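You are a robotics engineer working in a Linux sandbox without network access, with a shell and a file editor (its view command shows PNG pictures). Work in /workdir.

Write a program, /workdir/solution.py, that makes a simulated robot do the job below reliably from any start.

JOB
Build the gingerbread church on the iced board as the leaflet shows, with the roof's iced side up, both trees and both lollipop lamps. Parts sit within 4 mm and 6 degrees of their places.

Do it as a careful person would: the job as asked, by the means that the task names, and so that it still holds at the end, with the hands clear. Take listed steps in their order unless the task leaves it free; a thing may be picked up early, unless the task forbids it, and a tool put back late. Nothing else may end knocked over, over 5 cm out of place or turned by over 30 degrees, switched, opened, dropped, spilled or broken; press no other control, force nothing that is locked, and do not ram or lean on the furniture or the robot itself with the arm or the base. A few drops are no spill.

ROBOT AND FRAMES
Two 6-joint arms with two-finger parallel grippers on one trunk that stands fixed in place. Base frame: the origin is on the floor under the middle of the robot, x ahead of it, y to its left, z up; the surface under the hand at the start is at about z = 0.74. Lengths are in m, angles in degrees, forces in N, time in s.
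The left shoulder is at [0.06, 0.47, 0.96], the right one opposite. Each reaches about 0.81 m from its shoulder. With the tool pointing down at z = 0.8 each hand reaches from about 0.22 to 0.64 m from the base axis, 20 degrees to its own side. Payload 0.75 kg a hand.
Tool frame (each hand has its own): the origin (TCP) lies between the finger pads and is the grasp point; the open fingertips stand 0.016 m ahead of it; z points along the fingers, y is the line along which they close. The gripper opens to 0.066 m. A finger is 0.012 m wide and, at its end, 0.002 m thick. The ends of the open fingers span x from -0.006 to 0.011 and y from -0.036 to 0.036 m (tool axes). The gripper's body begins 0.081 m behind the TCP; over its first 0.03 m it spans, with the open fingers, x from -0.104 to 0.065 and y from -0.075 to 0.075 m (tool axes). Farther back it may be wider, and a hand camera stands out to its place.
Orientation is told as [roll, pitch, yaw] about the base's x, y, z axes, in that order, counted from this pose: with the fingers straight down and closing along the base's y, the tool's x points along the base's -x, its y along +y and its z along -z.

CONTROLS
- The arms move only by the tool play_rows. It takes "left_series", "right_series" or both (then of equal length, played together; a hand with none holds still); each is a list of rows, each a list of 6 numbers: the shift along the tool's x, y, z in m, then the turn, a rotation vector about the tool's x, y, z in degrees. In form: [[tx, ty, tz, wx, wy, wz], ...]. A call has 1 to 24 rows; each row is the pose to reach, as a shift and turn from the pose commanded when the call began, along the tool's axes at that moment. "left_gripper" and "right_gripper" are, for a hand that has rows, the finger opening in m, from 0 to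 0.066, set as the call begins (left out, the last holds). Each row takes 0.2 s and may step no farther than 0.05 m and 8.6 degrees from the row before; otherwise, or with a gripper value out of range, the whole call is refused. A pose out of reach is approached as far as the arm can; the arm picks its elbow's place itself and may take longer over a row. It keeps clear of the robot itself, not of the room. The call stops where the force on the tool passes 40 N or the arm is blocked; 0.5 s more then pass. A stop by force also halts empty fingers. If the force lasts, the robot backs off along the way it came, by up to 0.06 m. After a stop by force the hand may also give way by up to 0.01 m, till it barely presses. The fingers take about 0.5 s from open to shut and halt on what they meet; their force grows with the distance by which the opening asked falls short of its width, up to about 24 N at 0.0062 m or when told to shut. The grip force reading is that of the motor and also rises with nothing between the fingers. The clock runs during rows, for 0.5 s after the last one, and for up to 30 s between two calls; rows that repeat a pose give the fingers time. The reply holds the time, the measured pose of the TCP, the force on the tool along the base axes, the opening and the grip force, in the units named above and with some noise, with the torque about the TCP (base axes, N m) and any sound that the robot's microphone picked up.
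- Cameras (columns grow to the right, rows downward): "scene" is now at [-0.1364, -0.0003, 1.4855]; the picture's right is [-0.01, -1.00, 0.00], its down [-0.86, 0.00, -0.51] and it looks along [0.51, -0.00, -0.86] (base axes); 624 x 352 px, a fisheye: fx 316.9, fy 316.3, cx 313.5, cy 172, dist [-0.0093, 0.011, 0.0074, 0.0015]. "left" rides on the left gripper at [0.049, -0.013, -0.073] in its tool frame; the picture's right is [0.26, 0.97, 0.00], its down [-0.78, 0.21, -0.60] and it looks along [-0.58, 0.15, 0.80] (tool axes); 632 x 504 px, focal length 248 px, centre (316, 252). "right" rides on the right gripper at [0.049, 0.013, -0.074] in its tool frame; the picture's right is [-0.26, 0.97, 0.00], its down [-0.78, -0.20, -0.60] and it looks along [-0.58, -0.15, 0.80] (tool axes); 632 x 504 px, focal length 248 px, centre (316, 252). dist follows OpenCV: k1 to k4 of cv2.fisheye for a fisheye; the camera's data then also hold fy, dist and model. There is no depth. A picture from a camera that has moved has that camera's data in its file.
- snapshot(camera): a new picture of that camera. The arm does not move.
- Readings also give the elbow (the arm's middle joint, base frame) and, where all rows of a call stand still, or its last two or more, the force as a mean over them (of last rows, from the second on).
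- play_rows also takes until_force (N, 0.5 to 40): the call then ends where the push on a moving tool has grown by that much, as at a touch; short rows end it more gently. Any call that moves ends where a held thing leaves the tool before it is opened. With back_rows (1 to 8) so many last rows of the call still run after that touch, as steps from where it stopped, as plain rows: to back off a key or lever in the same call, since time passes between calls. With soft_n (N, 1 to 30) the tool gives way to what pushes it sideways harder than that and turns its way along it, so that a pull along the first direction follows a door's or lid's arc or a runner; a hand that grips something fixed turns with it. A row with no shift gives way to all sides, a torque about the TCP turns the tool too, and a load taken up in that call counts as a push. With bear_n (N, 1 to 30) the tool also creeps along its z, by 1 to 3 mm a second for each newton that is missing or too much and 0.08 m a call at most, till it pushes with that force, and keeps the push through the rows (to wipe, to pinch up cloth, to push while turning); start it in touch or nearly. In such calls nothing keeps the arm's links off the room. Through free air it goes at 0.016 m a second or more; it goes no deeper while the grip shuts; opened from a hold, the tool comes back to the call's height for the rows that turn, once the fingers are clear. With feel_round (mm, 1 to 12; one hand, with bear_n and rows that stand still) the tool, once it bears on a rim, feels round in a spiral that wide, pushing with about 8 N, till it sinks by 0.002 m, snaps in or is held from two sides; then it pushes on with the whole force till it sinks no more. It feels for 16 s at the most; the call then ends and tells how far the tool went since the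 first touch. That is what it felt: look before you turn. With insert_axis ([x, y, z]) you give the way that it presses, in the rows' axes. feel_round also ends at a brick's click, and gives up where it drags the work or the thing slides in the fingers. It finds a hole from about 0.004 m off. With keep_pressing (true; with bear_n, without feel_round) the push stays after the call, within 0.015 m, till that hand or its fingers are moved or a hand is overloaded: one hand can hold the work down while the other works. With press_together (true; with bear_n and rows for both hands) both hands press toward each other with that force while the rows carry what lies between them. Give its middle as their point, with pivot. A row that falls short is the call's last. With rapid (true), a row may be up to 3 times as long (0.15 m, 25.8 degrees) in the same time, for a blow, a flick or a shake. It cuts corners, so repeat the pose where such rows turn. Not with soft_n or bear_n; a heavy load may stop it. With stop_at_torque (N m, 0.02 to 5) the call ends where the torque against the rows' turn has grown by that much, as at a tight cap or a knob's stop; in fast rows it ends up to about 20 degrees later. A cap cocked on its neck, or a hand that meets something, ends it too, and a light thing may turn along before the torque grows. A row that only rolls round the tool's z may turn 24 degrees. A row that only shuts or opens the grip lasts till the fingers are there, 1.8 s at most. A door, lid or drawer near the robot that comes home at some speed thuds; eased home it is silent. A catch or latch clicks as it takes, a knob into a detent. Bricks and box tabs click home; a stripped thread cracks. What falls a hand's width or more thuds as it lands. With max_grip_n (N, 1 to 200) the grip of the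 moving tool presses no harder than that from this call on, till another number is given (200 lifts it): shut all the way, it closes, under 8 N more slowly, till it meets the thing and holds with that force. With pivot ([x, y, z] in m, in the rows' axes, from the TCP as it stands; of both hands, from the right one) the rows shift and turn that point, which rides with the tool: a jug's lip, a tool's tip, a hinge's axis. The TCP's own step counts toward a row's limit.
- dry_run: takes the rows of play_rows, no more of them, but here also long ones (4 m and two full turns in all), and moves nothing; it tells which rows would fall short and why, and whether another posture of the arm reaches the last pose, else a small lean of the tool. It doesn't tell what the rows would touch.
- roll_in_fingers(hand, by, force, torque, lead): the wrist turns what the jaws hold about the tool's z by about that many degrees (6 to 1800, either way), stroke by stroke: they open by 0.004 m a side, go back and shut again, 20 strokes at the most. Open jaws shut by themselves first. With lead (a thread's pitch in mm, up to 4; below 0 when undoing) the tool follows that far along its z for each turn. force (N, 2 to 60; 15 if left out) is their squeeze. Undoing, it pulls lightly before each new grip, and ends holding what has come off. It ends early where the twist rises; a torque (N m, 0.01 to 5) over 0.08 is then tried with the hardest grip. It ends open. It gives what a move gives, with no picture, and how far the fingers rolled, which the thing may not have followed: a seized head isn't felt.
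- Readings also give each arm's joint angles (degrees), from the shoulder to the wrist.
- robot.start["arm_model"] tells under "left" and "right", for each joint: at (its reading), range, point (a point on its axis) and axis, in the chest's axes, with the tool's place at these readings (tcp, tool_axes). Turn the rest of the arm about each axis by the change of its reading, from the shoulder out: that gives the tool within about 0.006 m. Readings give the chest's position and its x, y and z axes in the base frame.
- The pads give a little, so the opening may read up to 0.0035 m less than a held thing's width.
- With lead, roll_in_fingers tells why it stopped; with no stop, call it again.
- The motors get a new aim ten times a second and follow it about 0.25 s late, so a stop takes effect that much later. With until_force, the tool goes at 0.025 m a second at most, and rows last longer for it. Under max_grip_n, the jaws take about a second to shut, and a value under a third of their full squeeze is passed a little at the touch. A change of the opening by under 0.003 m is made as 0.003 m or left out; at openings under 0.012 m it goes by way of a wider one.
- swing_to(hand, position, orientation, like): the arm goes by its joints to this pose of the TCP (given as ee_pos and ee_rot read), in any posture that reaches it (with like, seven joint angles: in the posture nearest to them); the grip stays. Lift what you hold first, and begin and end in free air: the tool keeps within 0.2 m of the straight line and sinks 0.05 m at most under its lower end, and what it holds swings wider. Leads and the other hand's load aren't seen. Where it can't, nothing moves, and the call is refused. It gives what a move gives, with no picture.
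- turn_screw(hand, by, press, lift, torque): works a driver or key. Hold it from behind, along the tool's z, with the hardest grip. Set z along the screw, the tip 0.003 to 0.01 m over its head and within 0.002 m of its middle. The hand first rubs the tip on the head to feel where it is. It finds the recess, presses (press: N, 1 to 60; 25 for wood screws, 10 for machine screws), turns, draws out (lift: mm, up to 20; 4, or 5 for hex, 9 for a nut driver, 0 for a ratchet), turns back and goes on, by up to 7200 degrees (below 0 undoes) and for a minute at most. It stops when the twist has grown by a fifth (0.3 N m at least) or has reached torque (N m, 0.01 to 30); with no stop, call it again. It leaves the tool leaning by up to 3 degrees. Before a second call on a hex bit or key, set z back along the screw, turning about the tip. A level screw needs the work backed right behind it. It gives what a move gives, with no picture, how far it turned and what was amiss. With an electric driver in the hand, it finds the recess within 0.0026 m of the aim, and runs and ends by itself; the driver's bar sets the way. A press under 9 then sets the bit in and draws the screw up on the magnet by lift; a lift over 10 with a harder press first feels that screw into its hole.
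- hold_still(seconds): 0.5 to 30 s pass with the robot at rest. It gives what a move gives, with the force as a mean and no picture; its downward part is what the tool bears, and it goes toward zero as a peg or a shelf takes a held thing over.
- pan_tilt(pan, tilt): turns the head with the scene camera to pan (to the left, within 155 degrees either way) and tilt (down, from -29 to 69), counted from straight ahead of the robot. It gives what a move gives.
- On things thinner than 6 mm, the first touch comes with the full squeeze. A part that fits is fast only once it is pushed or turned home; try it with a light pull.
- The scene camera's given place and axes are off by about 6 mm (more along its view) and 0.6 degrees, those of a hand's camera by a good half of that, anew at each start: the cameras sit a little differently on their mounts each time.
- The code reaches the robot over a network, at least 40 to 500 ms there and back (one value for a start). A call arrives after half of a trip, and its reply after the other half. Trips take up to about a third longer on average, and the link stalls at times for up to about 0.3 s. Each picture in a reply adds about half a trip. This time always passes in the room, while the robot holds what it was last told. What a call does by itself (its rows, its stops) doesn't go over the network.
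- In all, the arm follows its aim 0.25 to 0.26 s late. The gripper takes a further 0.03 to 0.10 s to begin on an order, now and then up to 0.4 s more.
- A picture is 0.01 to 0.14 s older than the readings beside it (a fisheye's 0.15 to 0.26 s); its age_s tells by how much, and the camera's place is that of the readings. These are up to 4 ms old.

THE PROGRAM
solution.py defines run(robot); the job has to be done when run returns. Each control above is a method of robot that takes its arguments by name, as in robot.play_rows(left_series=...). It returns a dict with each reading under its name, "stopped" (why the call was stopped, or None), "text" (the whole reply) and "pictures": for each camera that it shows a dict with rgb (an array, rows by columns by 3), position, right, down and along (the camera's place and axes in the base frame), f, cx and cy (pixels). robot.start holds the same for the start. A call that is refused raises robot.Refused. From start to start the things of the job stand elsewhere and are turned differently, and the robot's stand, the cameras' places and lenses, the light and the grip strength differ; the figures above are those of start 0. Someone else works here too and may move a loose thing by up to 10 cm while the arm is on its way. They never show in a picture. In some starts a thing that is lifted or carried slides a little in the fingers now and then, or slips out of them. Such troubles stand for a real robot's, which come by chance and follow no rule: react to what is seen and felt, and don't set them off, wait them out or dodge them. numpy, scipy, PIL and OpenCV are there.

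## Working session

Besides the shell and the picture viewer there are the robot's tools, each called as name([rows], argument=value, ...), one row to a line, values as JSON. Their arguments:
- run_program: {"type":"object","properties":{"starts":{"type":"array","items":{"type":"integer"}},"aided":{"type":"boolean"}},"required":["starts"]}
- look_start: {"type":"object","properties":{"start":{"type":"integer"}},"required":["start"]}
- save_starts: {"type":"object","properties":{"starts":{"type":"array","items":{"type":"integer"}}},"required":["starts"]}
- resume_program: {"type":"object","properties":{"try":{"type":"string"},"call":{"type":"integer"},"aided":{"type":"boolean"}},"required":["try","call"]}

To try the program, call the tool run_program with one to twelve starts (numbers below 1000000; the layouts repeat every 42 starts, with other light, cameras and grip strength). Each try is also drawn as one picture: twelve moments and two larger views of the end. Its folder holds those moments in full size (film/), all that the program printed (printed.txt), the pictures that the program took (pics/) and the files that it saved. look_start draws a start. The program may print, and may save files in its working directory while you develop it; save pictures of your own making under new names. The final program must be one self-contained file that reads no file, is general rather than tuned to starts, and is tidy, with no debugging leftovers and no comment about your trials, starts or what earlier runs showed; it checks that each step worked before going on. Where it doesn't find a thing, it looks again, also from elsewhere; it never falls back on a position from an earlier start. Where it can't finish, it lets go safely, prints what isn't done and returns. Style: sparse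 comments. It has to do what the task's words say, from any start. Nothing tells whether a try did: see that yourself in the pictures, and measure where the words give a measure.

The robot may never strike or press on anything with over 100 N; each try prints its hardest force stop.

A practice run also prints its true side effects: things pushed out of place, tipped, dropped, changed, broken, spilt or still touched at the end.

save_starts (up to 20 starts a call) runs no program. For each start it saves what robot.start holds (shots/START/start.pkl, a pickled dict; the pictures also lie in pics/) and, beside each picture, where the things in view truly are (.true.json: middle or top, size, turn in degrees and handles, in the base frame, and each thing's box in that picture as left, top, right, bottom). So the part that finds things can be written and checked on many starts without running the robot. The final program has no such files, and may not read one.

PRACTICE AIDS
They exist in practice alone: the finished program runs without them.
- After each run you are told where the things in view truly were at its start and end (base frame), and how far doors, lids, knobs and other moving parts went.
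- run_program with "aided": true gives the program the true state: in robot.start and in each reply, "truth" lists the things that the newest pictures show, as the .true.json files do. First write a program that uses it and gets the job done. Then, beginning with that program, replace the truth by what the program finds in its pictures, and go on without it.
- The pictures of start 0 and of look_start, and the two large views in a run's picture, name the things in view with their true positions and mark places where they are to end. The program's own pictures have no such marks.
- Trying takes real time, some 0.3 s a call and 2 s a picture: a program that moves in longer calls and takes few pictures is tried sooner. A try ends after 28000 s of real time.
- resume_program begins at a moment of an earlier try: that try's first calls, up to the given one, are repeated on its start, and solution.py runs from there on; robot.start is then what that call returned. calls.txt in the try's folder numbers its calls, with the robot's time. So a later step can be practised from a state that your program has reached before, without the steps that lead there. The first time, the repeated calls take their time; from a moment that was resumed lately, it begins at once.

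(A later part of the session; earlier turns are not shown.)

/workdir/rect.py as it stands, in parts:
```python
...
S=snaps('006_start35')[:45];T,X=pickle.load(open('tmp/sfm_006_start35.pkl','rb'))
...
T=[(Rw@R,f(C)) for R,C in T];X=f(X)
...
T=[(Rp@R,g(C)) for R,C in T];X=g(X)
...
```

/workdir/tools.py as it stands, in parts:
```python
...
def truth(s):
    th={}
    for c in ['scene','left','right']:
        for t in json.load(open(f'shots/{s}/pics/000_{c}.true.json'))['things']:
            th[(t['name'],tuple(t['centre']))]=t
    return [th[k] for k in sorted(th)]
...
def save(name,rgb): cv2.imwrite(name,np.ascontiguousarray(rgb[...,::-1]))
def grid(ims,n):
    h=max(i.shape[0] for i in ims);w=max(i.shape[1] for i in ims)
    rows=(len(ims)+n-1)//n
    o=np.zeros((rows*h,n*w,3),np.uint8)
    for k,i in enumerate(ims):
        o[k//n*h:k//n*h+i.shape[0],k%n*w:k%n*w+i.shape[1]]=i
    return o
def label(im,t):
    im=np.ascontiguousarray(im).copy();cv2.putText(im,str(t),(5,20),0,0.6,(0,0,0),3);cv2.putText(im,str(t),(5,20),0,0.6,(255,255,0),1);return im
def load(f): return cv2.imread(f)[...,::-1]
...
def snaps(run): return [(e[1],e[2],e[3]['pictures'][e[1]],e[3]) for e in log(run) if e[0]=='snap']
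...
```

View /workdir/tmp/a.png

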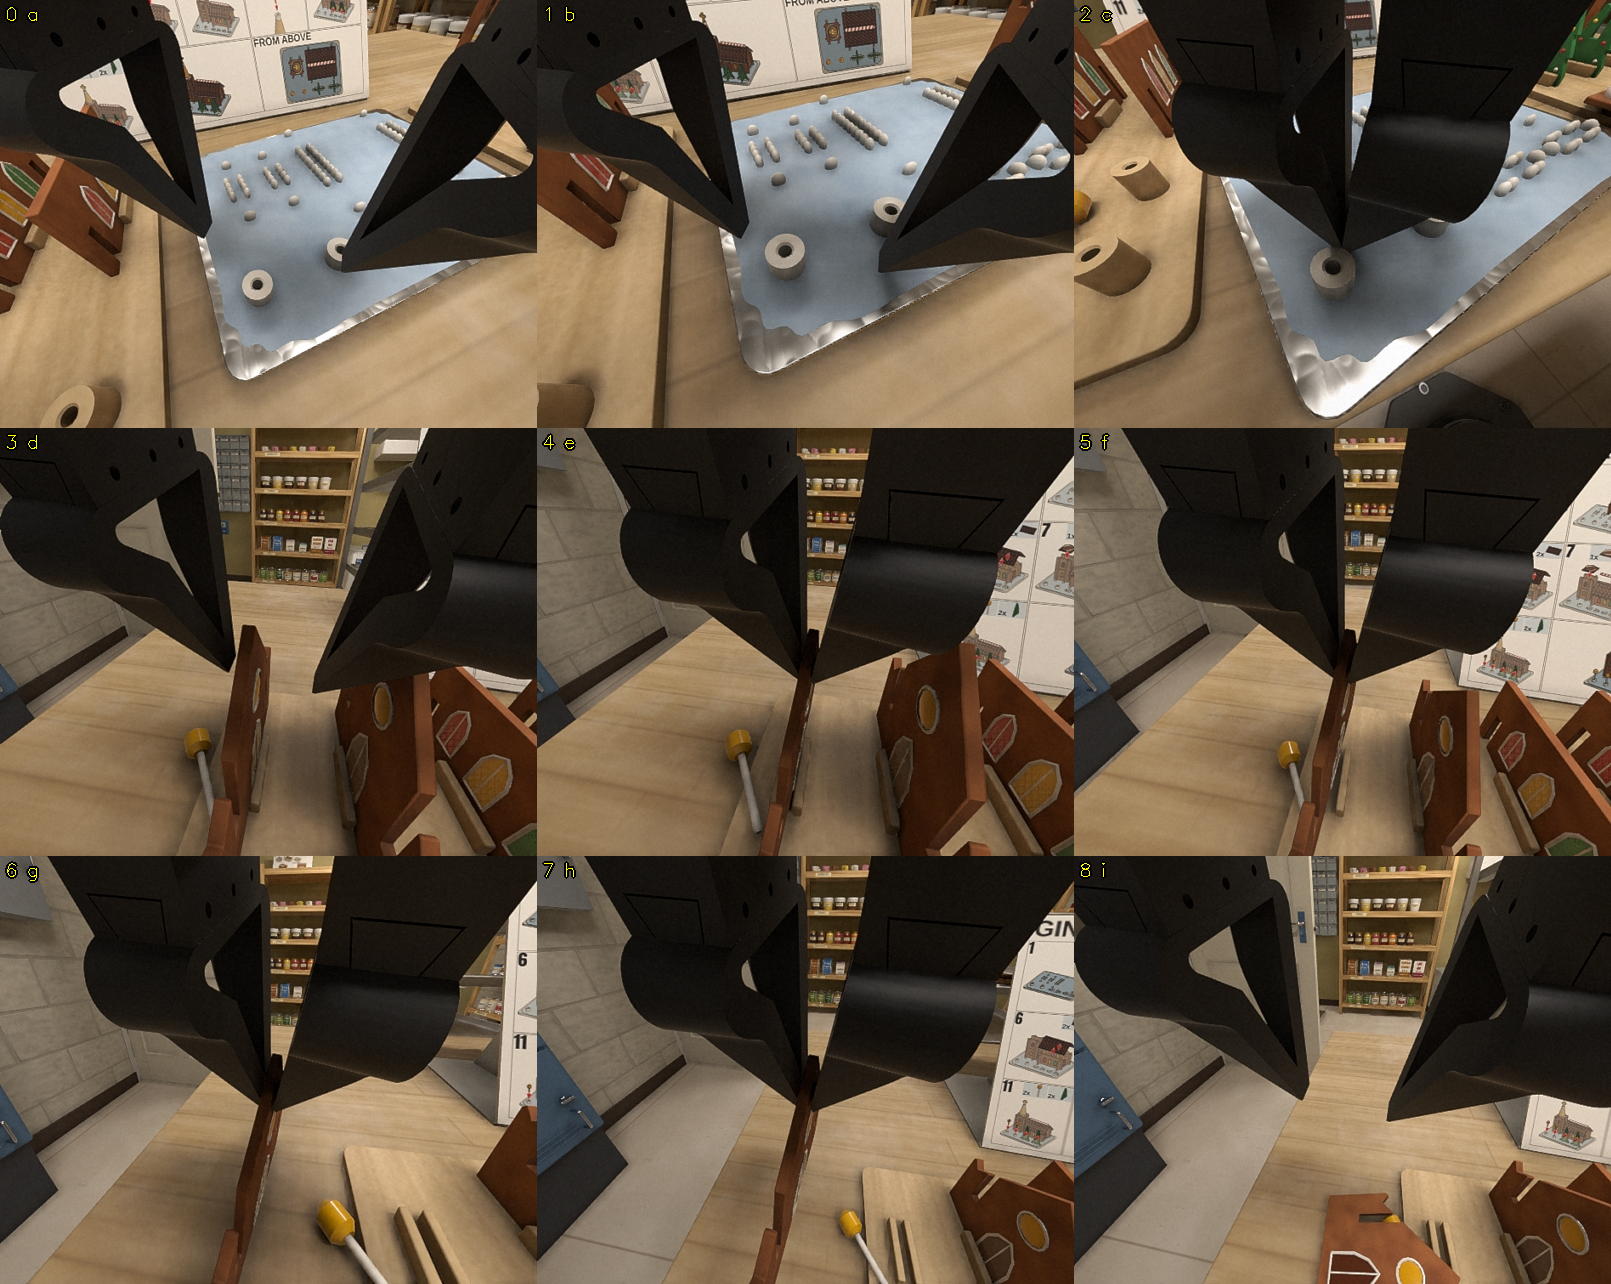

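```bash
cd /workdir
cat errfit.py; cat rect.py
```

```text
from tools import *;from explore_lib import *;from sfm import pose
from scipy.optimize import least_squares
np.set_printoptions(suppress=True,linewidth=200,precision=2)
run='006_start35'
S=snaps(run)[:45];T,X=pickle.load(open('tmp/sfm_%s.pkl'%run,'rb'))
L=log(run);Q=[];CM=[];dirs=[]
last={}
for e in L:
    if e[0]=='move': last[e[1]]=e
    else:
        m=last[e[1]];r=m[3];side=e[1]
        Q.append(ik(side,np.array(r[side+'_ee_pos']),rpy(*r[side+'_ee_rot'])));CM.append(ik(side,*m[2][-1]))
mount={}
for side in ('left','right'):
    ids=[i for i in range(45) if S[i][0]==side];A=[]
    for i in ids:
        p,R=fk(side,Q[i]);Rc,C=pose(S[i][2]);A.append(np.r_[R.T@(C-p),Rot.from_matrix(R.T@Rc).as_rotvec()])
    A=np.array(A);print(side,A.mean(0)*1000,A.std(0)*1000);mount[side]=(A.mean(0)[:3],Rot.from_rotvec(A.mean(0)[3:]).as_matrix())
    for i in ids:
        Rc,C=pose(S[i][2]);R=Rc@mount[side][1].T;Q[i]=ik(side,C-R@mount[side][0],R)
def grav(side,q):
    def h(q):
        A=Rz(q[0]);B=A@Ry(q[1]+q[2]);R=B@Rz(q[3])@Ry(q[4])@Rz(q[5]);e=A@Ry(q[1])@[0.06,0,0.3];w=e+B[:,2]*.3
        return 9.81*(0.8*e[2]*.7+0.75*(e+B[:,2]*.16)[2]+0.9*(w+R@[0.0,0,0.1])[2])
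    return np.array([-(h(q+np.eye(6)[k]*1e-4)-h(q))/1e-4 for k in range(6)])
G=[grav(S[i][0],Q[i]) for i in range(45)]
skip=(20,23,41,31)
def res(x,mode,full=False):
    o=[];Rw=Rot.from_rotvec(x[:3]).as_matrix()
    for i in range(45):
        if i in skip: continue
        side=S[i][0];y=x[7:37] if side=='left' else x[37:67]
        q=Q[i]+y[:6]
        if 'g' in mode: q=q+y[12:18]*G[i]
        if 'b' in mode: q=q+y[18:24]*np.tanh(G[i]/0.05)
        if 'd' in mode: q=q+y[24:30]*np.tanh((CM[i]-Q[i])/0.001)
        if 's' in mode: q=q+y[24:30]*Q[i]
        p,R=fk(side,q);C=p+R@(mount[side][0]+y[6:9]);Rc=R@Rot.from_rotvec(y[9:12]).as_matrix()@mount[side][1]
        c0=np.array([0.4,0.1,0.75]);Ct=Rw@(T[i][1]-c0)*(1+x[6])+c0+x[3:6];Rt=Rw@T[i][0]
        o.append(np.r_[(Ct-C)*1000,Rot.from_matrix(Rt@Rc.T).as_rotvec()*300])
    if full: return np.array(o)
    return np.r_[np.ravel(o),x*10]
for mode in ('','g','b','d','gb','gbd','gs','gbs'):
    r=least_squares(res,np.zeros(67),args=(mode,));o=res(r.x,mode,True)
    print('mode',mode,'rms mm',o[:,:3].std(0),'deg',o[:,3:].std(0)/300/D,'world',r.x[:3]/D,r.x[3:7]*1000)
    if mode in('','g','gb','gbd'):
      for y in (r.x[7:37],r.x[37:67]): print('   off',y[:6]/D,'cam',y[6:9]*1000,y[9:12]/D,'g',y[12:18]/D,'b',y[18:24]/D,'d',y[24:]/D)
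print(np.array([np.r_[(CM[i]-Q[i])/D,G[i]] for i in range(0,45,2)]))
from tools import *;from explore_lib import *
np.set_printoptions(suppress=True,linewidth=200,precision=2)
S=snaps('006_start35')[:45];T,X=pickle.load(open('tmp/sfm_006_start35.pkl','rb'))
Rw=Rot.from_rotvec(np.array([-0.25,-0.19,-0.05])*D).as_matrix();c0=np.array([0.4,0.1,0.75]);tw=np.array([3.51,-2.43,-3.5])/1000;sc=1-6.24e-3
f=lambda x:(x-c0)@Rw.T*sc+c0+tw
T=[(Rw@R,f(C)) for R,C in T];X=f(X)
m=(np.abs(X[:,2]-0.74)<0.004)&(X[:,0]>0.15)&(X[:,0]<1)&(np.abs(X[:,1])<0.7)
for it in range(5):
    A=np.c_[X[:,:2]-c0[:2],np.ones(len(X))];w=np.linalg.lstsq(A[m],X[m,2],rcond=None)[0];m&=np.abs(A@w-X[:,2])<0.002
Rp=Rot.from_rotvec([-w[1],w[0],0]).as_matrix();g=lambda x:(x-np.r_[c0[:2],w[2]])@Rp.T+np.r_[c0[:2],0.74]
T=[(Rp@R,g(C)) for R,C in T];X=g(X)
def rect(i,o,a,b,ur,vr,ppm=8,step=10):
    o,a,b=map(np.array,(o,a,b));u=np.arange(ur[0]*ppm,ur[1]*ppm)/ppm;v=np.arange(vr[1]*ppm,vr[0]*ppm,-1)/ppm
    P=o+(u[None,:,None]*a+v[:,None,None]*b)/1000;y=(P-T[i][1])@T[i][0];p=S[i][2]
    im=cv2.remap(p['rgb'],(y[...,0]/y[...,2]*p['f']+p['cx']-.5).astype('f'),(y[...,1]/y[...,2]*p['f']+p['cy']-.5).astype('f'),cv2.INTER_CUBIC)
    im=(255*(im/255.)**0.7).astype(np.uint8)
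    for x in range(-200,200,step):
        for z in range(-200,200,step):
            cv2.drawMarker(im,(int((x-ur[0])*ppm),int((vr[1]-z)*ppm)),(0,255,255),cv2.MARKER_CROSS,5 if (x%50 or z%50) else 15)
    return label(im,i)
if __name__=='__main__':
    print(w,m.sum());k=(X[:,0]>0.15)&(X[:,0]<.6)&(np.abs(X[:,1])<0.7);h,e=np.histogram(X[k,2],np.arange(0.735,0.765,0.001));print(dict(zip(e.round(3).tolist(),h.tolist())))
    save('tmp/a.png',grid([rect(12,[0.46,0.327,0.748],[1,0,0],[0,0,1],(-75,75),(-5,75),6),rect(14,[0.46,0.327,0.748],[1,0,0],[0,0,1],(-75,75),(-5,75),6)],2))
    save('tmp/b.png',grid([rect(15,[0.46,0.533,0.748],[-1,0,0],[0,0,1],(-70,70),(-5,120),7),rect(16,[0.46,0.533,0.748],[-1,0,0],[0,0,1],(-70,70),(-5,120),7)],2))
```

```bash
cd /workdir; cat > r2.py <<'EOF'
from rect import *
def rect0(i,o,a,b,ur,vr,ppm=8):
    o,a,b=map(np.array,(o,a,b));u=np.arange(ur[0]*ppm,ur[1]*ppm)/ppm;v=np.arange(vr[1]*ppm,vr[0]*ppm,-1)/ppm
    P=o+(u[None,:,None]*a+v[:,None,None]*b)/1000;y=(P-T[i][1])@T[i][0];p=S[i][2]
    im=cv2.remap(p['rgb'],(y[...,0]/y[...,2]*p['f']+p['cx']-.5).astype('f'),(y[...,1]/y[...,2]*p['f']+p['cy']-.5).astype('f'),cv2.INTER_CUBIC).astype('f')
    im[(im.max(2)<70)|(y[...,2]<0)]=np.nan;return im
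def gridded(im,ur,vr,ppm):
    im=np.ascontiguousarray(np.nan_to_num(im).astype(np.uint8))
    for x in range(-200,200,10):
        for z in range(-200,200,10):
            q=(int((x-ur[0])*ppm),int((vr[1]-z)*ppm));cv2.drawMarker(im,q,(255,0,0),cv2.MARKER_CROSS,5 if (x%50 or z%50) else 15)
            if x%50==0 and z%50==0: cv2.putText(im,f'{x},{z}',q,0,0.4,(0,0,0))
    return im
if __name__=='__main__':
    ur,vr=(-150,150),(-115,115)
    ims=[rect0(i,[0.409,0.140,0.7505],[0,-1,0],[1,0,0],ur,vr,5) for i in (0,1,2,3,4,5,6,7,43,44)]
    save('tmp/a.png',gridded(np.nanmedian(ims,0),ur,vr,5))
EOF
OMP_NUM_THREADS=1 python3 r2.py 2>/dev/null
```

```text
(no output)
```

View /workdir/tmp/a.png

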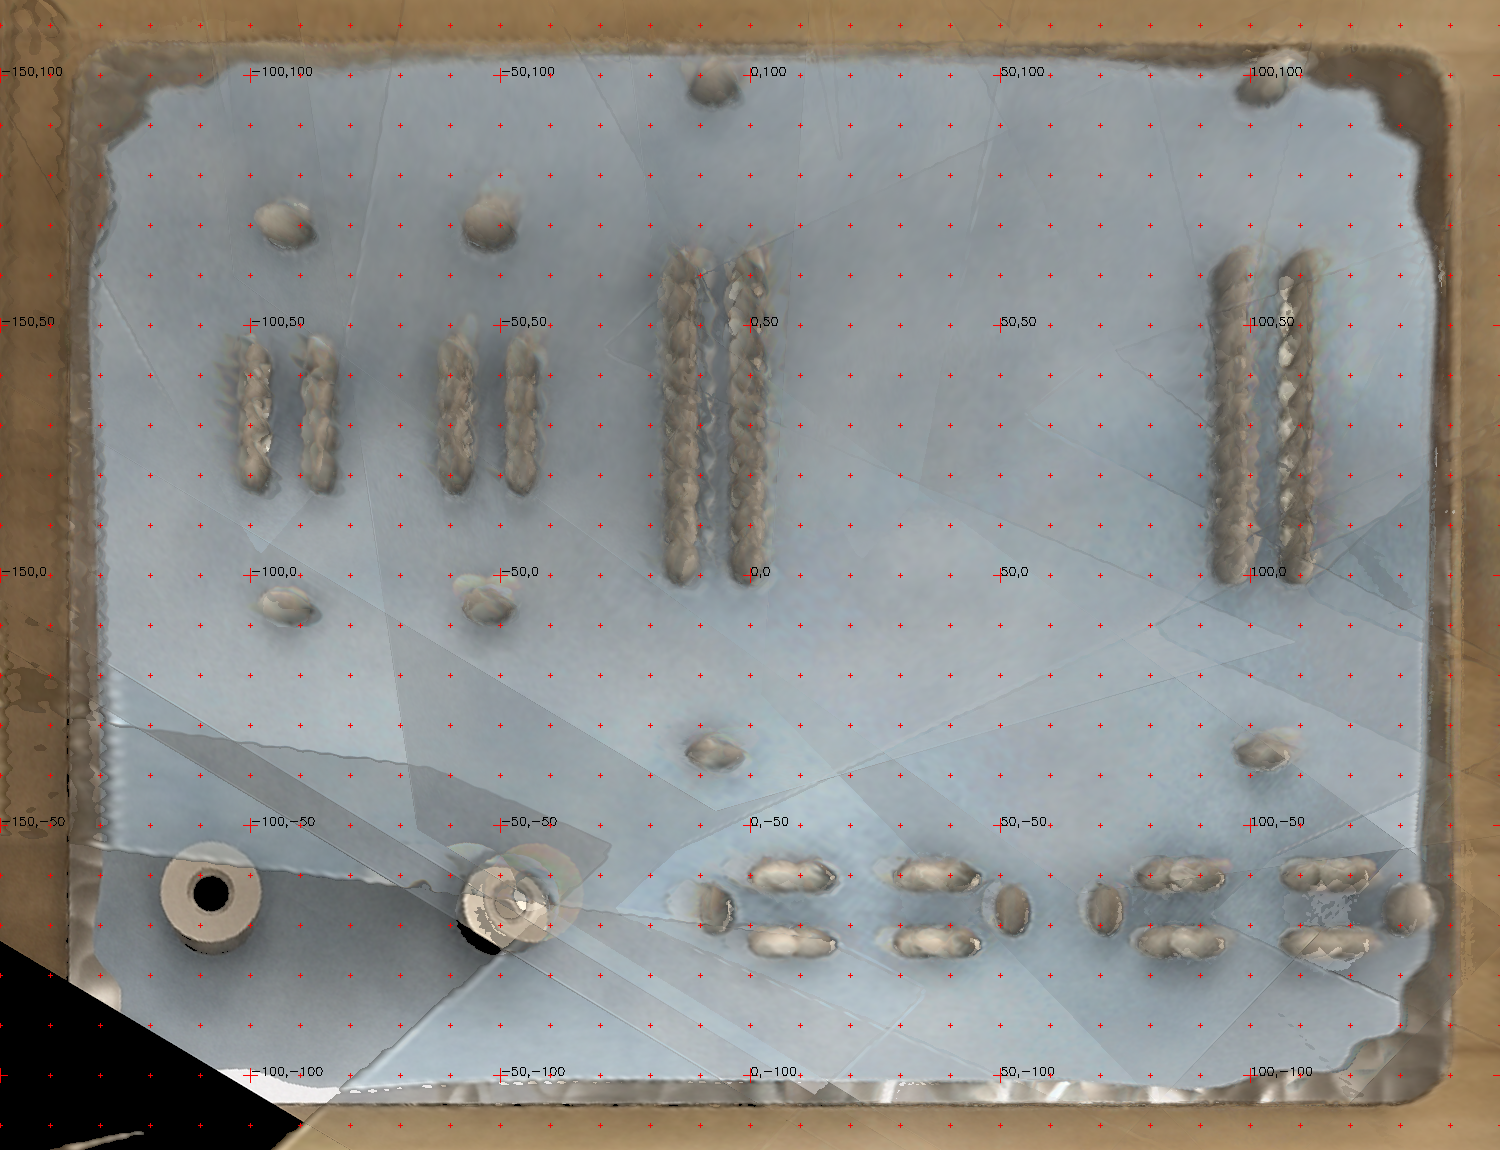

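```bash
cd /workdir; cat > r3.py <<'EOF'
from r2 import *
for t in truth(35): print(t['name'],t['centre'],t['size'],t['yaw'])
def g(i,o,a,ur,vr,ppm): return label(gridded(255*(rect1(i,o,a,[0,0,1],ur,vr,ppm)/255)**0.7,ur,vr,ppm),i)
def rect1(i,o,a,b,ur,vr,ppm=8):
    o,a,b=map(np.array,(o,a,b));u=np.arange(ur[0]*ppm,ur[1]*ppm)/ppm;v=np.arange(vr[1]*ppm,vr[0]*ppm,-1)/ppm
    P=o+(u[None,:,None]*a+v[:,None,None]*b)/1000;y=(P-T[i][1])@T[i][0];p=S[i][2]
    return cv2.remap(p['rgb'],(y[...,0]/y[...,2]*p['f']+p['cx']-.5).astype('f'),(y[...,1]/y[...,2]*p['f']+p['cy']-.5).astype('f'),cv2.INTER_CUBIC).astype('f')
save('tmp/a.png',grid([g(29,[0.367,-0.053,0.748],[-1,0,0],(-35,35),(-5,80),7),g(30,[0.367,-0.053,0.748],[-1,0,0],(-35,35),(-5,80),7),g(33,[0.365,-0.260,0.748],[1,0,0],(-35,35),(-5,80),7),g(41,[0.365,-0.260,0.748],[1,0,0],(-35,35),(-5,80),7)],4))
ims=[]
for s in range(0,42,2):
    im=load(f'shots/{s}/pics/000_left.png')[::-1,::-1][200:];ims.append(label(cv2.resize(np.ascontiguousarray(im),None,fx=.5,fy=.5,interpolation=cv2.INTER_AREA),s))
    im=load(f'shots/{s}/pics/000_right.png')[::-1,::-1][200:];ims.append(label(cv2.resize(np.ascontiguousarray(im),None,fx=.5,fy=.5,interpolation=cv2.INTER_AREA),s))
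save('tmp/b.png',grid(ims,6))
EOF
OMP_NUM_THREADS=1 python3 r3.py 2>/dev/null
```

```text
cookie tree half [0.365, -0.257, 0.785] [0.052, 0.006, 0.074] -1.0
cookie tree half [0.366, -0.191, 0.785] [0.052, 0.006, 0.074] -1.0
cookie tree half [0.366, -0.123, 0.779] [0.052, 0.006, 0.062] -1.0
cookie tree half [0.367, -0.057, 0.779] [0.052, 0.006, 0.062] -1.0
gingerbread gable [0.46, 0.464, 0.804] [0.126, 0.006, 0.112] 0.0
gingerbread gable [0.46, 0.53, 0.804] [0.126, 0.006, 0.112] 0.0
iced cake board [0.409, 0.14, 0.751] [0.28, 0.215, 0.023] -90.0
lollipop [0.25, 0.33, 0.782] [0.018, 0.018, 0.069] -90.0
nave wall [0.46, 0.33, 0.781] [0.14, 0.006, 0.066] 0.0
nave wall [0.46, 0.396, 0.781] [0.14, 0.006, 0.066] 0.0
roof panel [0.29, 0.464, 0.785] [0.146, 0.006, 0.074] 0.0
roof panel [0.29, 0.53, 0.785] [0.146, 0.006, 0.074] 0.0
tower wall [0.48, -0.258, 0.81] [0.068, 0.006, 0.125] -1.0
tower wall [0.481, -0.192, 0.81] [0.068, 0.006, 0.125] -1.0
tower wall [0.481, -0.124, 0.81] [0.068, 0.006, 0.125] -1.0
tower wall [0.482, -0.058, 0.81] [0.068, 0.006, 0.125] -1.0
```

View /workdir/tmp/a.png

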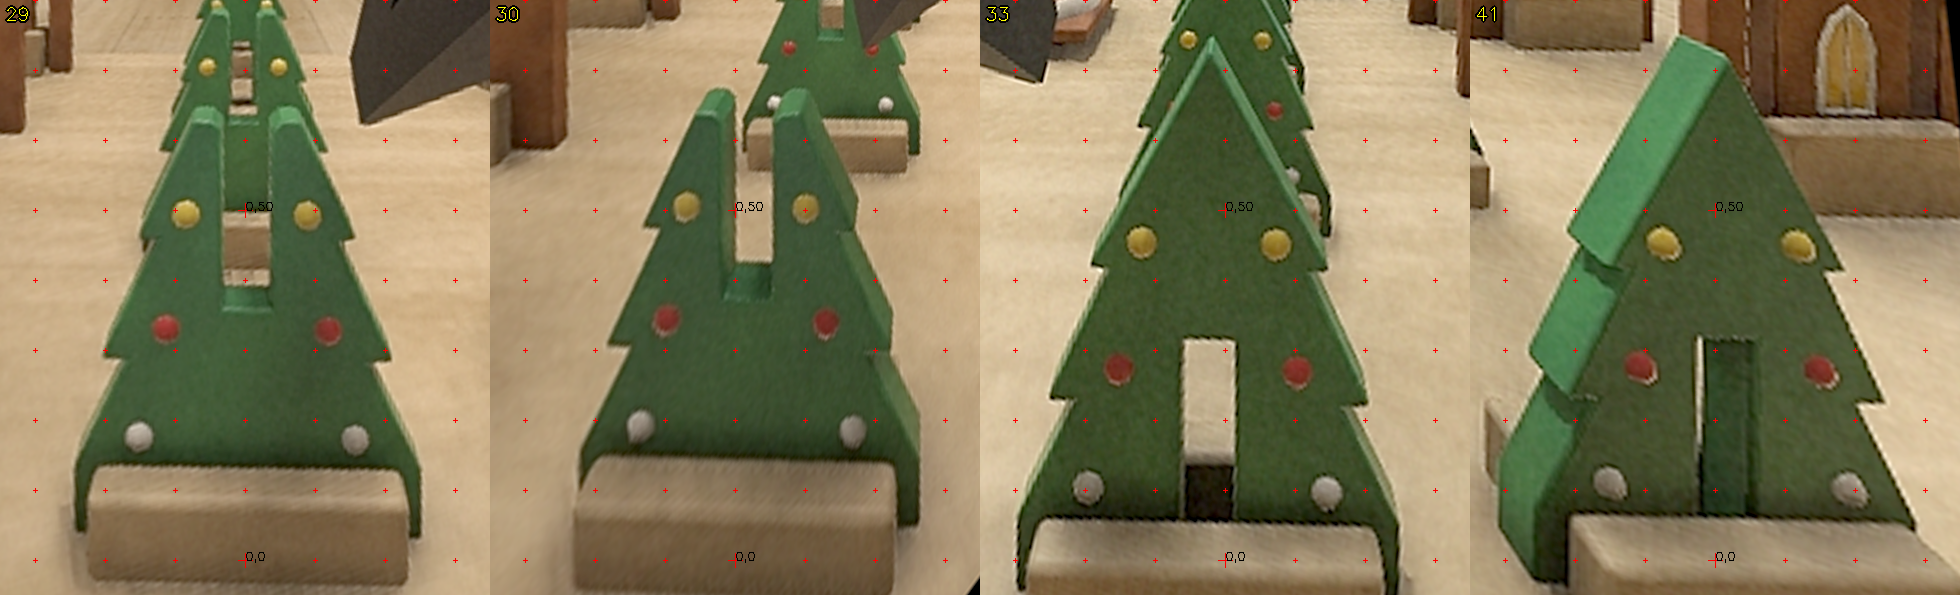

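View /workdir/tmp/b.png

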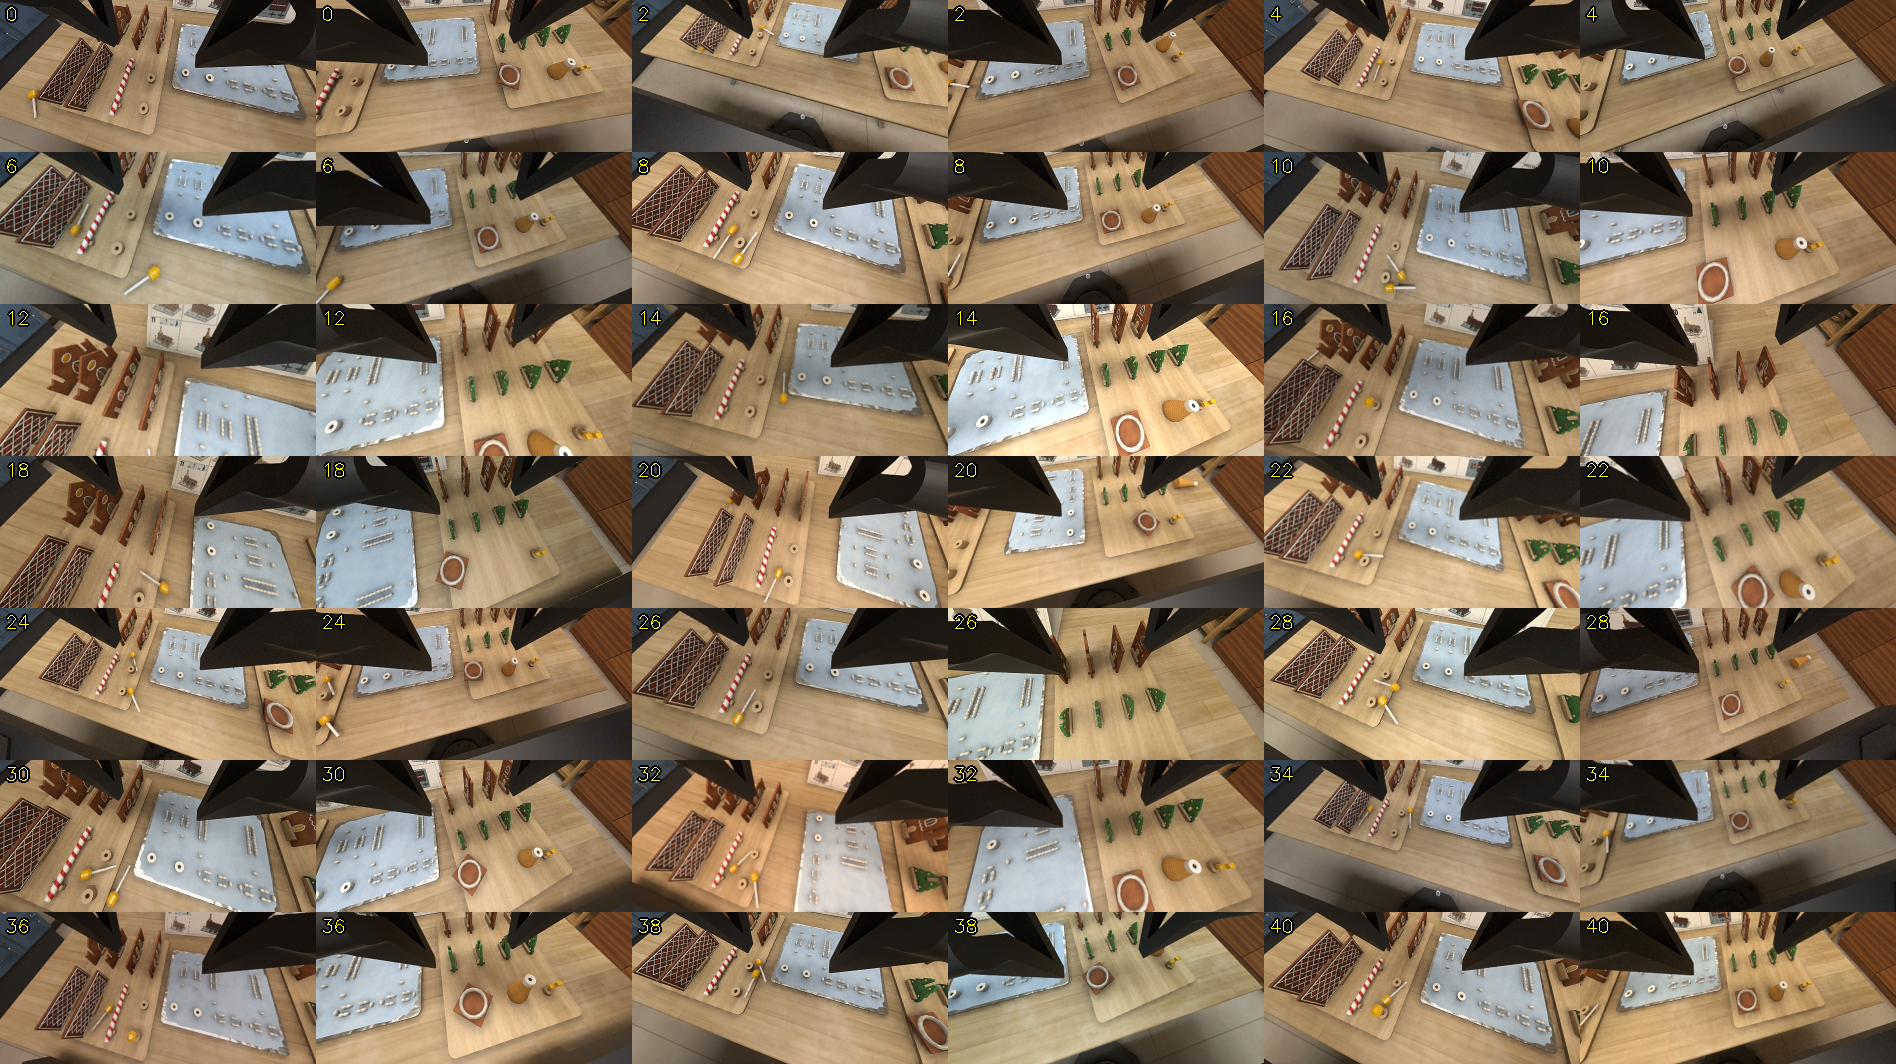

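```bash
mkdir -p /workdir/src; cd /workdir; cat > src/a_base.py <<'EOF'
"""Builds the gingerbread church: model-based vision, a two-arm grasp planner and a joint-space servo."""
import itertools

import cv2
import numpy as np
from scipy.spatial.transform import Rotation

DEG, MM = np.pi / 180, 1e-3
EYE = np.eye(4)
SIDES = ('left', 'right')
TABLE = 0.74


class Failed(Exception):
    """A step did not work."""


# ---------------------------------------------------------------- poses

def shift(x=0.0, y=0.0, z=0.0):
    """Translation, in mm."""
    T = np.eye(4)
    T[:3, 3] = x * MM, y * MM, z * MM
    return T


def turn(axis, degrees):
    i, j = {'x': (1, 2), 'y': (2, 0), 'z': (0, 1)}[axis]
    T = np.eye(4)
    T[i, i] = T[j, j] = np.cos(degrees * DEG)
    T[j, i] = np.sin(degrees * DEG)
    T[i, j] = -T[j, i]
    return T


def pose(R, p):
    T = np.eye(4)
    T[:3, :3], T[:3, 3] = R, p
    return T


def moved(T, offset):
    return pose(T[:3, :3], T[:3, 3] + offset)


def inv(T):
    return pose(T[:3, :3].T, -T[:3, :3].T @ T[:3, 3])


def expm(d):
    return pose(cv2.Rodrigues(np.array(d[:3], float))[0], d[3:])


def logm(T):
    return np.r_[Rotation.from_matrix(T[:3, :3]).as_rotvec(), T[:3, 3]]


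def apply(T, X):
    return X @ T[:3, :3].T + T[:3, 3]


def norm(v):
    return np.linalg.norm(v, axis=-1)


def unit(v):
    return v / np.maximum(norm(v), 1e-12)[..., None]


def dot(a, b):
    return np.einsum('...i,...i', a, b)


def adjoint(T):
    """Maps a twist (turn, shift) in the frame T to the base frame."""
    A = np.zeros((6, 6))
    A[:3, :3] = A[3:, 3:] = T[:3, :3]
    A[3:, :3] = np.cross(T[:3, 3], T[:3, :3].T).T
    return A


def apart(A, B):
    """Distance in mm and angle in degrees between two poses."""
    cosine = (np.sum(A[:3, :3] * B[:3, :3]) - 1) / 2
    return norm(A[:3, 3] - B[:3, 3]) / MM, np.arccos(np.clip(cosine, -1, 1)) / DEG


def heading(T):
    return np.arctan2(T[1, 0], T[0, 0]) / DEG


# ---------------------------------------------------------------- shapes

BROWN, GREEN, WHITE, YELLOW, WAFFLE, BLUE, WOOD, BLACK, RED, ANY = range(10)
SMOOTH, SHARP = 0, 1
PLANES = 14


class Shape:
    """Convex solids (for sight lines and clearance) and sample points on their edges. Built in mm."""

    def __init__(self):
        self.samples, self.solids = [], []

    def add_solid(self, normals, corners, hue, at):
        normals, corners = unit(np.array(normals, float)) @ at[:3, :3].T, apply(at, np.array(corners) * MM)
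        planes = np.c_[normals, (corners @ normals.T).max(0)]
        middle = (corners.min(0) + corners.max(0)) / 2
        self.solids.append((np.resize(planes, (PLANES, 4)), np.r_[middle, norm(corners - middle).max()], hue, corners))

    def add_samples(self, points, along, n1, n2, hue, kind, at, bevel=0.0):
        vectors = [np.broadcast_to(v, points.shape) @ at[:3, :3].T for v in (along, n1, n2)]
        self.samples.append(np.c_[apply(at, points * MM), *vectors, np.tile([bevel * MM, hue, kind], (len(points), 1))])

    def add_edge(self, a, b, n1, n2, hue, at, bevel=0.0, step=2.0):
        a, b, n1, n2 = (np.array(v, float) for v in (a, b, n1, n2))
        count = int((norm(b - a) - 0.73) / step)
        if count:
            inset = bevel * (n1 + n2) / max(1 + n1 @ n2, 0.3)
            points = a + np.outer((np.arange(count) + 0.8) / (count + 0.6), b - a) - inset
            self.add_samples(points, unit(b - a), n1, n2, hue, SHARP, at, bevel)

    def plate(self, outline, thick, hue, at=EYE, bevel=0.6, step=2.0):
        """A counter-clockwise outline in x and z, extruded along y."""
        P = np.insert(np.array(outline, float), 1, 0, axis=1)
        Q = np.roll(P, -1, 0)
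        out = unit(np.cross([0, 1, 0], Q - P))
        half = np.array([0, thick / 2, 0])
        for k in range(len(P)):
            for s in (1, -1):
                self.add_edge(P[k] + s * half, Q[k] + s * half, out[k], (0, s, 0), hue, at, bevel, step)
            if np.cross(out[k - 1], out[k])[1] < -0.3:
                self.add_edge(P[k] - half, P[k] + half, out[k - 1], out[k], hue, at, bevel, step / 2)
        levels = np.unique(P[:, 2].round(2))
        for low, high in zip(levels, levels[1:]):
            ks = [k for k in range(len(P)) if (P[k, 2] - (low + high) / 2) * (Q[k, 2] - (low + high) / 2) < 0]
            ends = {k: [P[k] + (Q[k] - P[k]) * (z - P[k, 2]) / (Q[k, 2] - P[k, 2]) for z in (low, high)] for k in ks}
            ks.sort(key=lambda k: ends[k][0][0] + ends[k][1][0])
            for a, b in zip(ks[::2], ks[1::2]):
                normals = [out[a], out[b], (0, 1, 0), (0, -1, 0), (0, 0, 1), (0, 0, -1)]
                self.add_solid(normals, [c + s * half for c in ends[a] + ends[b] for s in (1, -1)], hue, at)
        return self

    def box(self, size, hue, at=EYE, **more):
        """Stands on the origin of `at`."""
        x, y, z = size
        return self.plate([(-x / 2, 0), (x / 2, 0), (x / 2, z), (-x / 2, z)], y, hue, at, **more)

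    def lathe(self, profile, hue, at=EYE, step=2.0, solid=True):
        """Points (radius, z), from the bottom outward and up, spun about z."""
        P = np.array(profile, float)
        d = np.diff(P, axis=0)
        out = unit(np.c_[d[:, 1], -d[:, 0]])

        def spun(r, z, count):
            a = np.arange(count) * 2 * np.pi / count
            return np.c_[r * np.cos(a), r * np.sin(a), np.full(count, z)]

        for k in range(len(d)):
            if abs(out[k, 0]) > 0.1:
                count = max(1, int(norm(d[k]) / step + 0.03))
                for t in (np.arange(count) + 0.5) / count:
                    n = spun(*out[k], 24)
                    self.add_samples(spun(*(P[k] + t * d[k]), 24), n, n, n, hue, SMOOTH, at)
            if solid and d[k, 1] > 0:
                corners = np.r_[spun(*P[k], 12), spun(*P[k + 1], 12)]
                self.add_solid(np.r_[spun(*out[k], 24)[1::2], [(0, 0, 1), (0, 0, -1)]], corners, hue, at)
            if k and out[k - 1, 0] * out[k, 1] - out[k - 1, 1] * out[k, 0] > 0.45:
                count = max(12, int(2 * np.pi * P[k, 0] / step))
                along = np.cross([0, 0, 1], spun(1, 0, count))
                self.add_samples(spun(*P[k], count), along, spun(*out[k - 1], count), spun(*out[k], count), hue, SHARP, at)
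        return self

    def bead(self, radii, hue, at):
        k = np.arange(130) + 0.5
        z = 1 - k / 65
        ball = np.c_[np.sqrt(1 - z * z) * np.cos(2.39996 * k), np.sqrt(1 - z * z) * np.sin(2.39996 * k), z]
        n = unit(ball / radii)
        self.add_samples(ball * radii, n, n, n, hue, SMOOTH, at)
        normals = np.r_[np.eye(3), -np.eye(3), list(itertools.product((1, -1), repeat=3))] / radii
        self.add_solid(normals, ball * radii * 0.88, hue, at)
        return self

    def done(self):
        self.planes, self.balls, self.solid_hue = (np.array([s[k] for s in self.solids]) for k in range(3))
        self.corners = np.concatenate([s[3] for s in self.solids])
        S = np.concatenate(self.samples) if self.samples else np.zeros((0, 15))
        S = S[self.distance(S[:, :3] + S[:, 12:13] * unit(S[:, 6:9] + S[:, 9:12])) > -0.15 * MM]
        self.points, self.along, self.n1, self.n2 = S[:, 0:3], S[:, 3:6], S[:, 6:9], S[:, 9:12]
        self.bevel, self.hue, self.kind = S[:, 12], S[:, 13].astype(int), S[:, 14].astype(int)
        self.middle = (self.corners.min(0) + self.corners.max(0)) / 2
        self.radius = norm(self.corners - self.middle).max()
        return self

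    def distance(self, X, reach=12 * MM):
        """Signed distance of points from the solids (never overestimated), capped at `reach`."""
        near = dot(X, X)[:, None] - 2 * X @ self.balls[:, :3].T + dot(self.balls[:, :3], self.balls[:, :3])
        i, j = np.nonzero(near < (self.balls[:, 3] + reach) ** 2)
        result = np.full(len(X), reach)
        np.minimum.at(result, i, (dot(self.planes[j, :, :3], X[i, None]) - self.planes[j, :, 3]).max(1, initial=-1))
        return result


class Scenery:
    """Shapes at given poses, as seen from one eye point."""

    def __init__(self, placed, eye):
        self.eye = eye
        self.normals = np.concatenate([s.planes[..., :3] @ T[:3, :3].T for s, T in placed]).astype(np.float32)
        self.heights = np.concatenate([s.planes[..., 3] - s.planes[..., :3] @ apply(inv(T), eye) for s, T in placed])
        self.heights = self.heights.astype(np.float32)
        self.centres = np.concatenate([apply(T, s.balls[:, :3]) for s, T in placed]) - eye
        tangent = dot(self.centres, self.centres) - np.concatenate([s.balls[:, 3] for s, _ in placed]) ** 2
        self.cone = np.where(tangent > 0, np.sqrt(np.abs(tangent)), -9).astype(np.float32)
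        self.hue = np.r_[np.concatenate([s.solid_hue for s, _ in placed]), ANY]
        self.owner = np.r_[np.concatenate([np.full(len(s.balls), k) for k, (s, _) in enumerate(placed)]), -1]

    def cast(self, rays):
        """Depth and index of the first solid along each unit ray (-1 for none)."""
        rays = rays.astype(np.float32)
        i, j = np.nonzero(rays @ self.centres.T.astype(np.float32) > self.cone)
        rate = dot(self.normals[j], rays[i, None])
        t = self.heights[j] / np.where(rate == 0, 1e-9, rate)
        enter, leave = np.where(rate < 0, t, -9).max(1, initial=-9), np.where(rate < 0, 9, t).min(1, initial=9)
        hit = np.nonzero((enter < leave) & (enter > 0))[0]
        hit = hit[np.argsort(-enter[hit])]
        depth, solid = np.full(len(rays), 9.0), np.full(len(rays), -1)
        depth[i[hit]], solid[i[hit]] = enter[hit], j[hit]
        return depth, solid
EOF
python3 - <<'EOF'
import sys;sys.path.insert(0,'/workdir')
from tools import *
import os;os.chdir('/workdir')
S=snaps('006_start35')
ims=[]
for i,box in ((13,(20,380,250,480)),(23,(220,270,310,430)),(40,(130,320,380,504)),(42,(200,280,480,490)),(38,(180,280,400,500)),(39,(240,320,400,410))):
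    im=S[i][2]['rgb'][::-1,::-1];x0,y0,x1,y1=box;im=im[y0:y1,x0:x1];k=min(620/im.shape[1],560/im.shape[0])
    ims.append(label(cv2.resize(np.ascontiguousarray(im),None,fx=k,fy=k,interpolation=cv2.INTER_CUBIC),i))
save('tmp/a.png',grid(ims,3))
EOF
```

```text
(no output)
```

View /workdir/tmp/a.png

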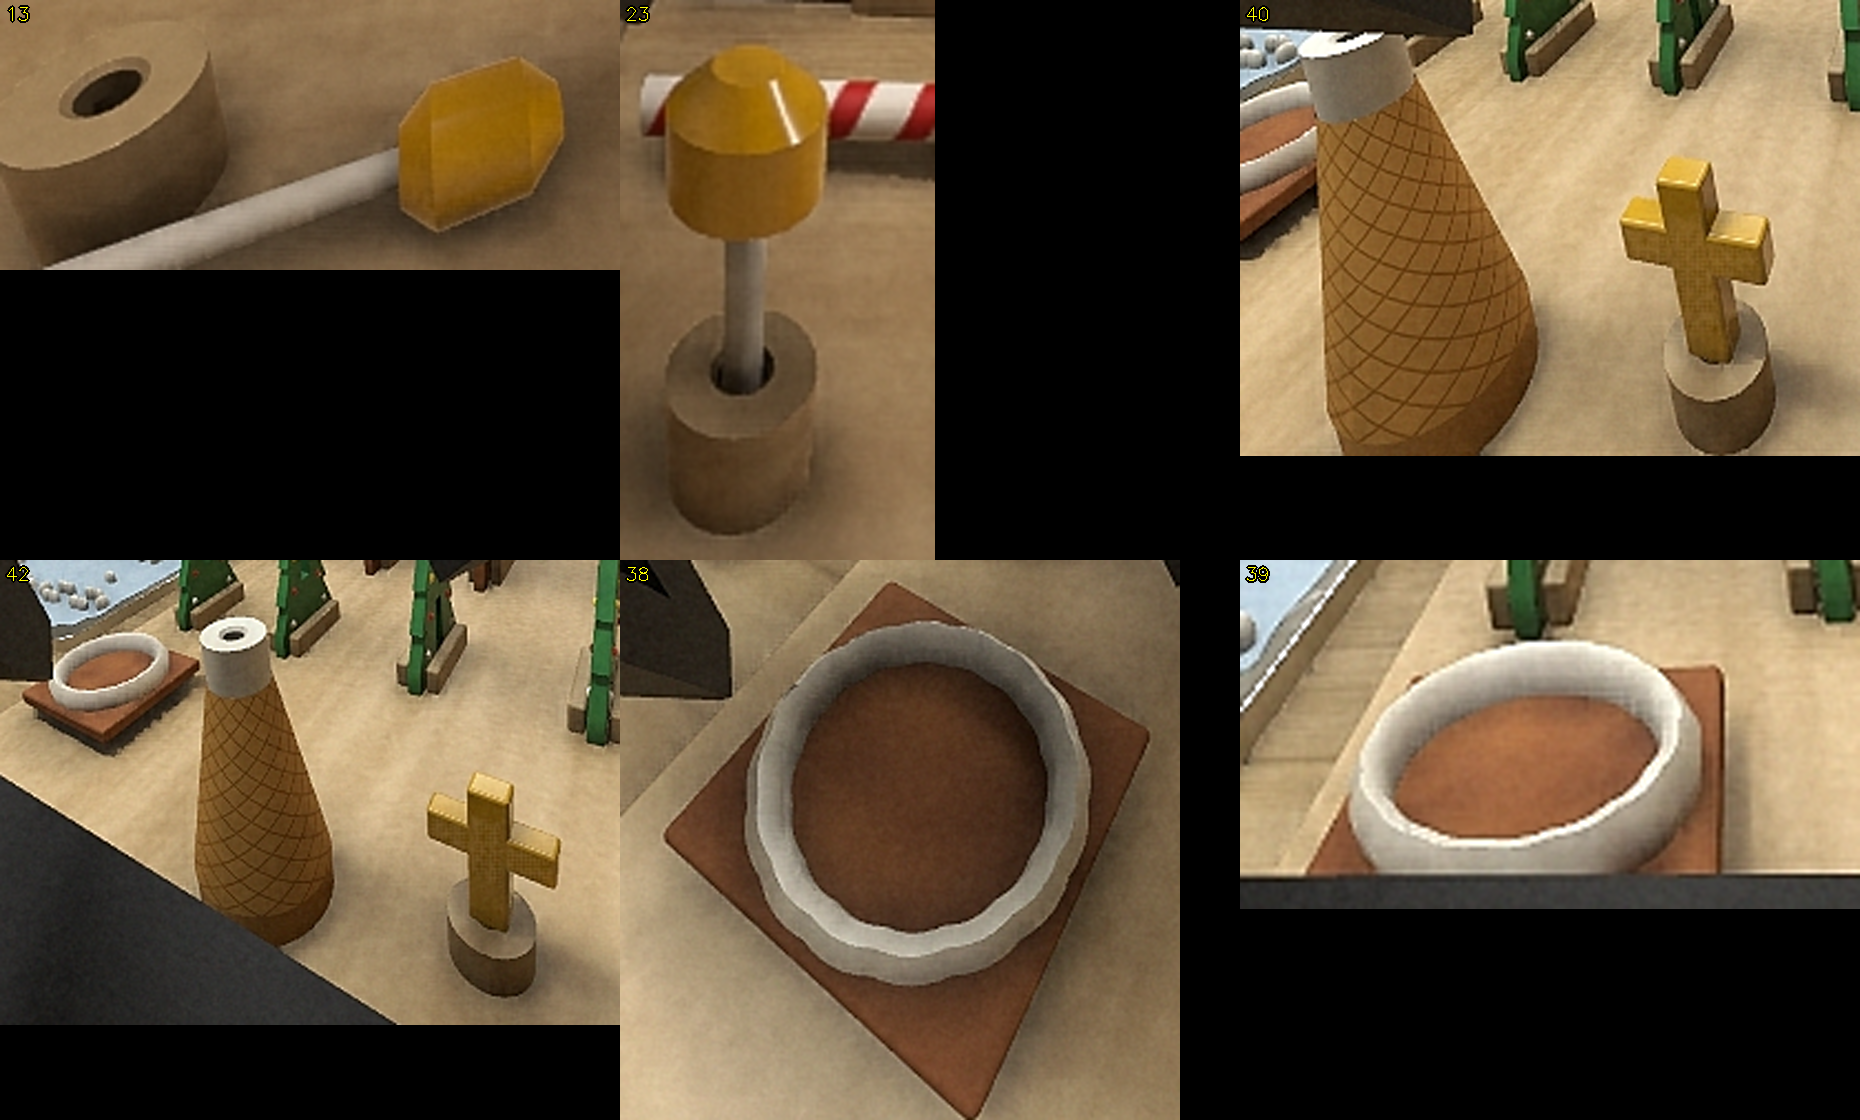

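```bash
cd /workdir; cat > r4.py <<'EOF'
from rect import *
def ray(i,x,y):
    p=S[i][2];d=T[i][0]@[(631-x-p['cx']+.5)/p['f'],(503-y-p['cy']+.5)/p['f'],1];return T[i][1],d/np.linalg.norm(d)
def tri(*obs):
    A=np.zeros((3,3));b=np.zeros(3)
    for o in obs:
        c,d=ray(*o);Q=np.eye(3)-np.outer(d,d);A+=Q;b+=Q@c
    return np.linalg.solve(A,b)*1000
def onz(i,x,y,z):
    c,d=ray(i,x,y);return (c+d*(z/1000-c[2])/d[2])*1000
if __name__=='__main__':
    print('spire top',tri((40,177.6,336),(42,305.2,313.4),(37,1697/.8-3*632,794/.8-504)))
    print('cross top',tri((40,309,387.7),(42,422.2,380.7)))
    print('holder',tri((40,322,461),(42,421.8,442.6)))
    c=lambda x,y:(38,(x-620)/2.545+180,(y-560)/2.545+280)
    for q in ((890,583),(1149,735),(975,1119),(665,838)): print('cap',onz(*c(*q),760))
    print('lol holder2',tri((13,692-632,412),(22,971-632,321),(26,1763-1264,892-504)))
    print('lol top',tri((21,333,297),(22,1022-632,432)))
    print('cane far',tri((21,279,267),(22,878-632,277),(26,1665-1264,822-504)),'near',onz(21,189,372,761))
    print('lying lol',tri((13,850-632,425),(22,970-632,266),(26,1750-1264,829-504)),tri((22,1001-632,341),(26,1790-1264,921-504)))
    for q in ((23,1416-1264,470),(15,180,960-504),(13,1163-632,412),(29,1264-1264,1380-1008),(37,1575/.8-3*632,720/.8-504),(34,422/.8,662/.8-504),(27,232,1490-1008),(40,1355/.8-2*632,1200/.8-1008)): print('tray',onz(*q,748))
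EOF
OMP_NUM_THREADS=1 python3 r4.py
```

```text
spire top [ 237.56 -183.2   826.66]
cross top [ 248.31 -242.82  796.97]
holder [ 247.54 -242.82  757.5 ]
cap [308.28 -45.29 760.  ]
cap [ 306.16 -101.85  760.  ]
cap [ 250.12 -100.04  760.  ]
cap [251.73 -43.6  760.  ]
lol holder2 [317.61 328.13 767.44]
lol top [251.4  328.6  816.76]
cane far [357.07 391.18 765.06] near [232.16 395.61 761.  ]
lying lol [371.29 319.06 758.28] [307.87 307.75 756.5 ]
tray [201.78 306.64 748.  ]
tray [535.5 557.6 748. ]
tray [533.82 296.78 748.  ]
tray [521.05 -38.14 748.  ]
tray [203.74 -28.8  748.  ]
tray [ 511.23 -291.15  748.  ]
tray [522.83 -37.3  748.  ]
tray [ 252.24 -289.4   748.  ]
```

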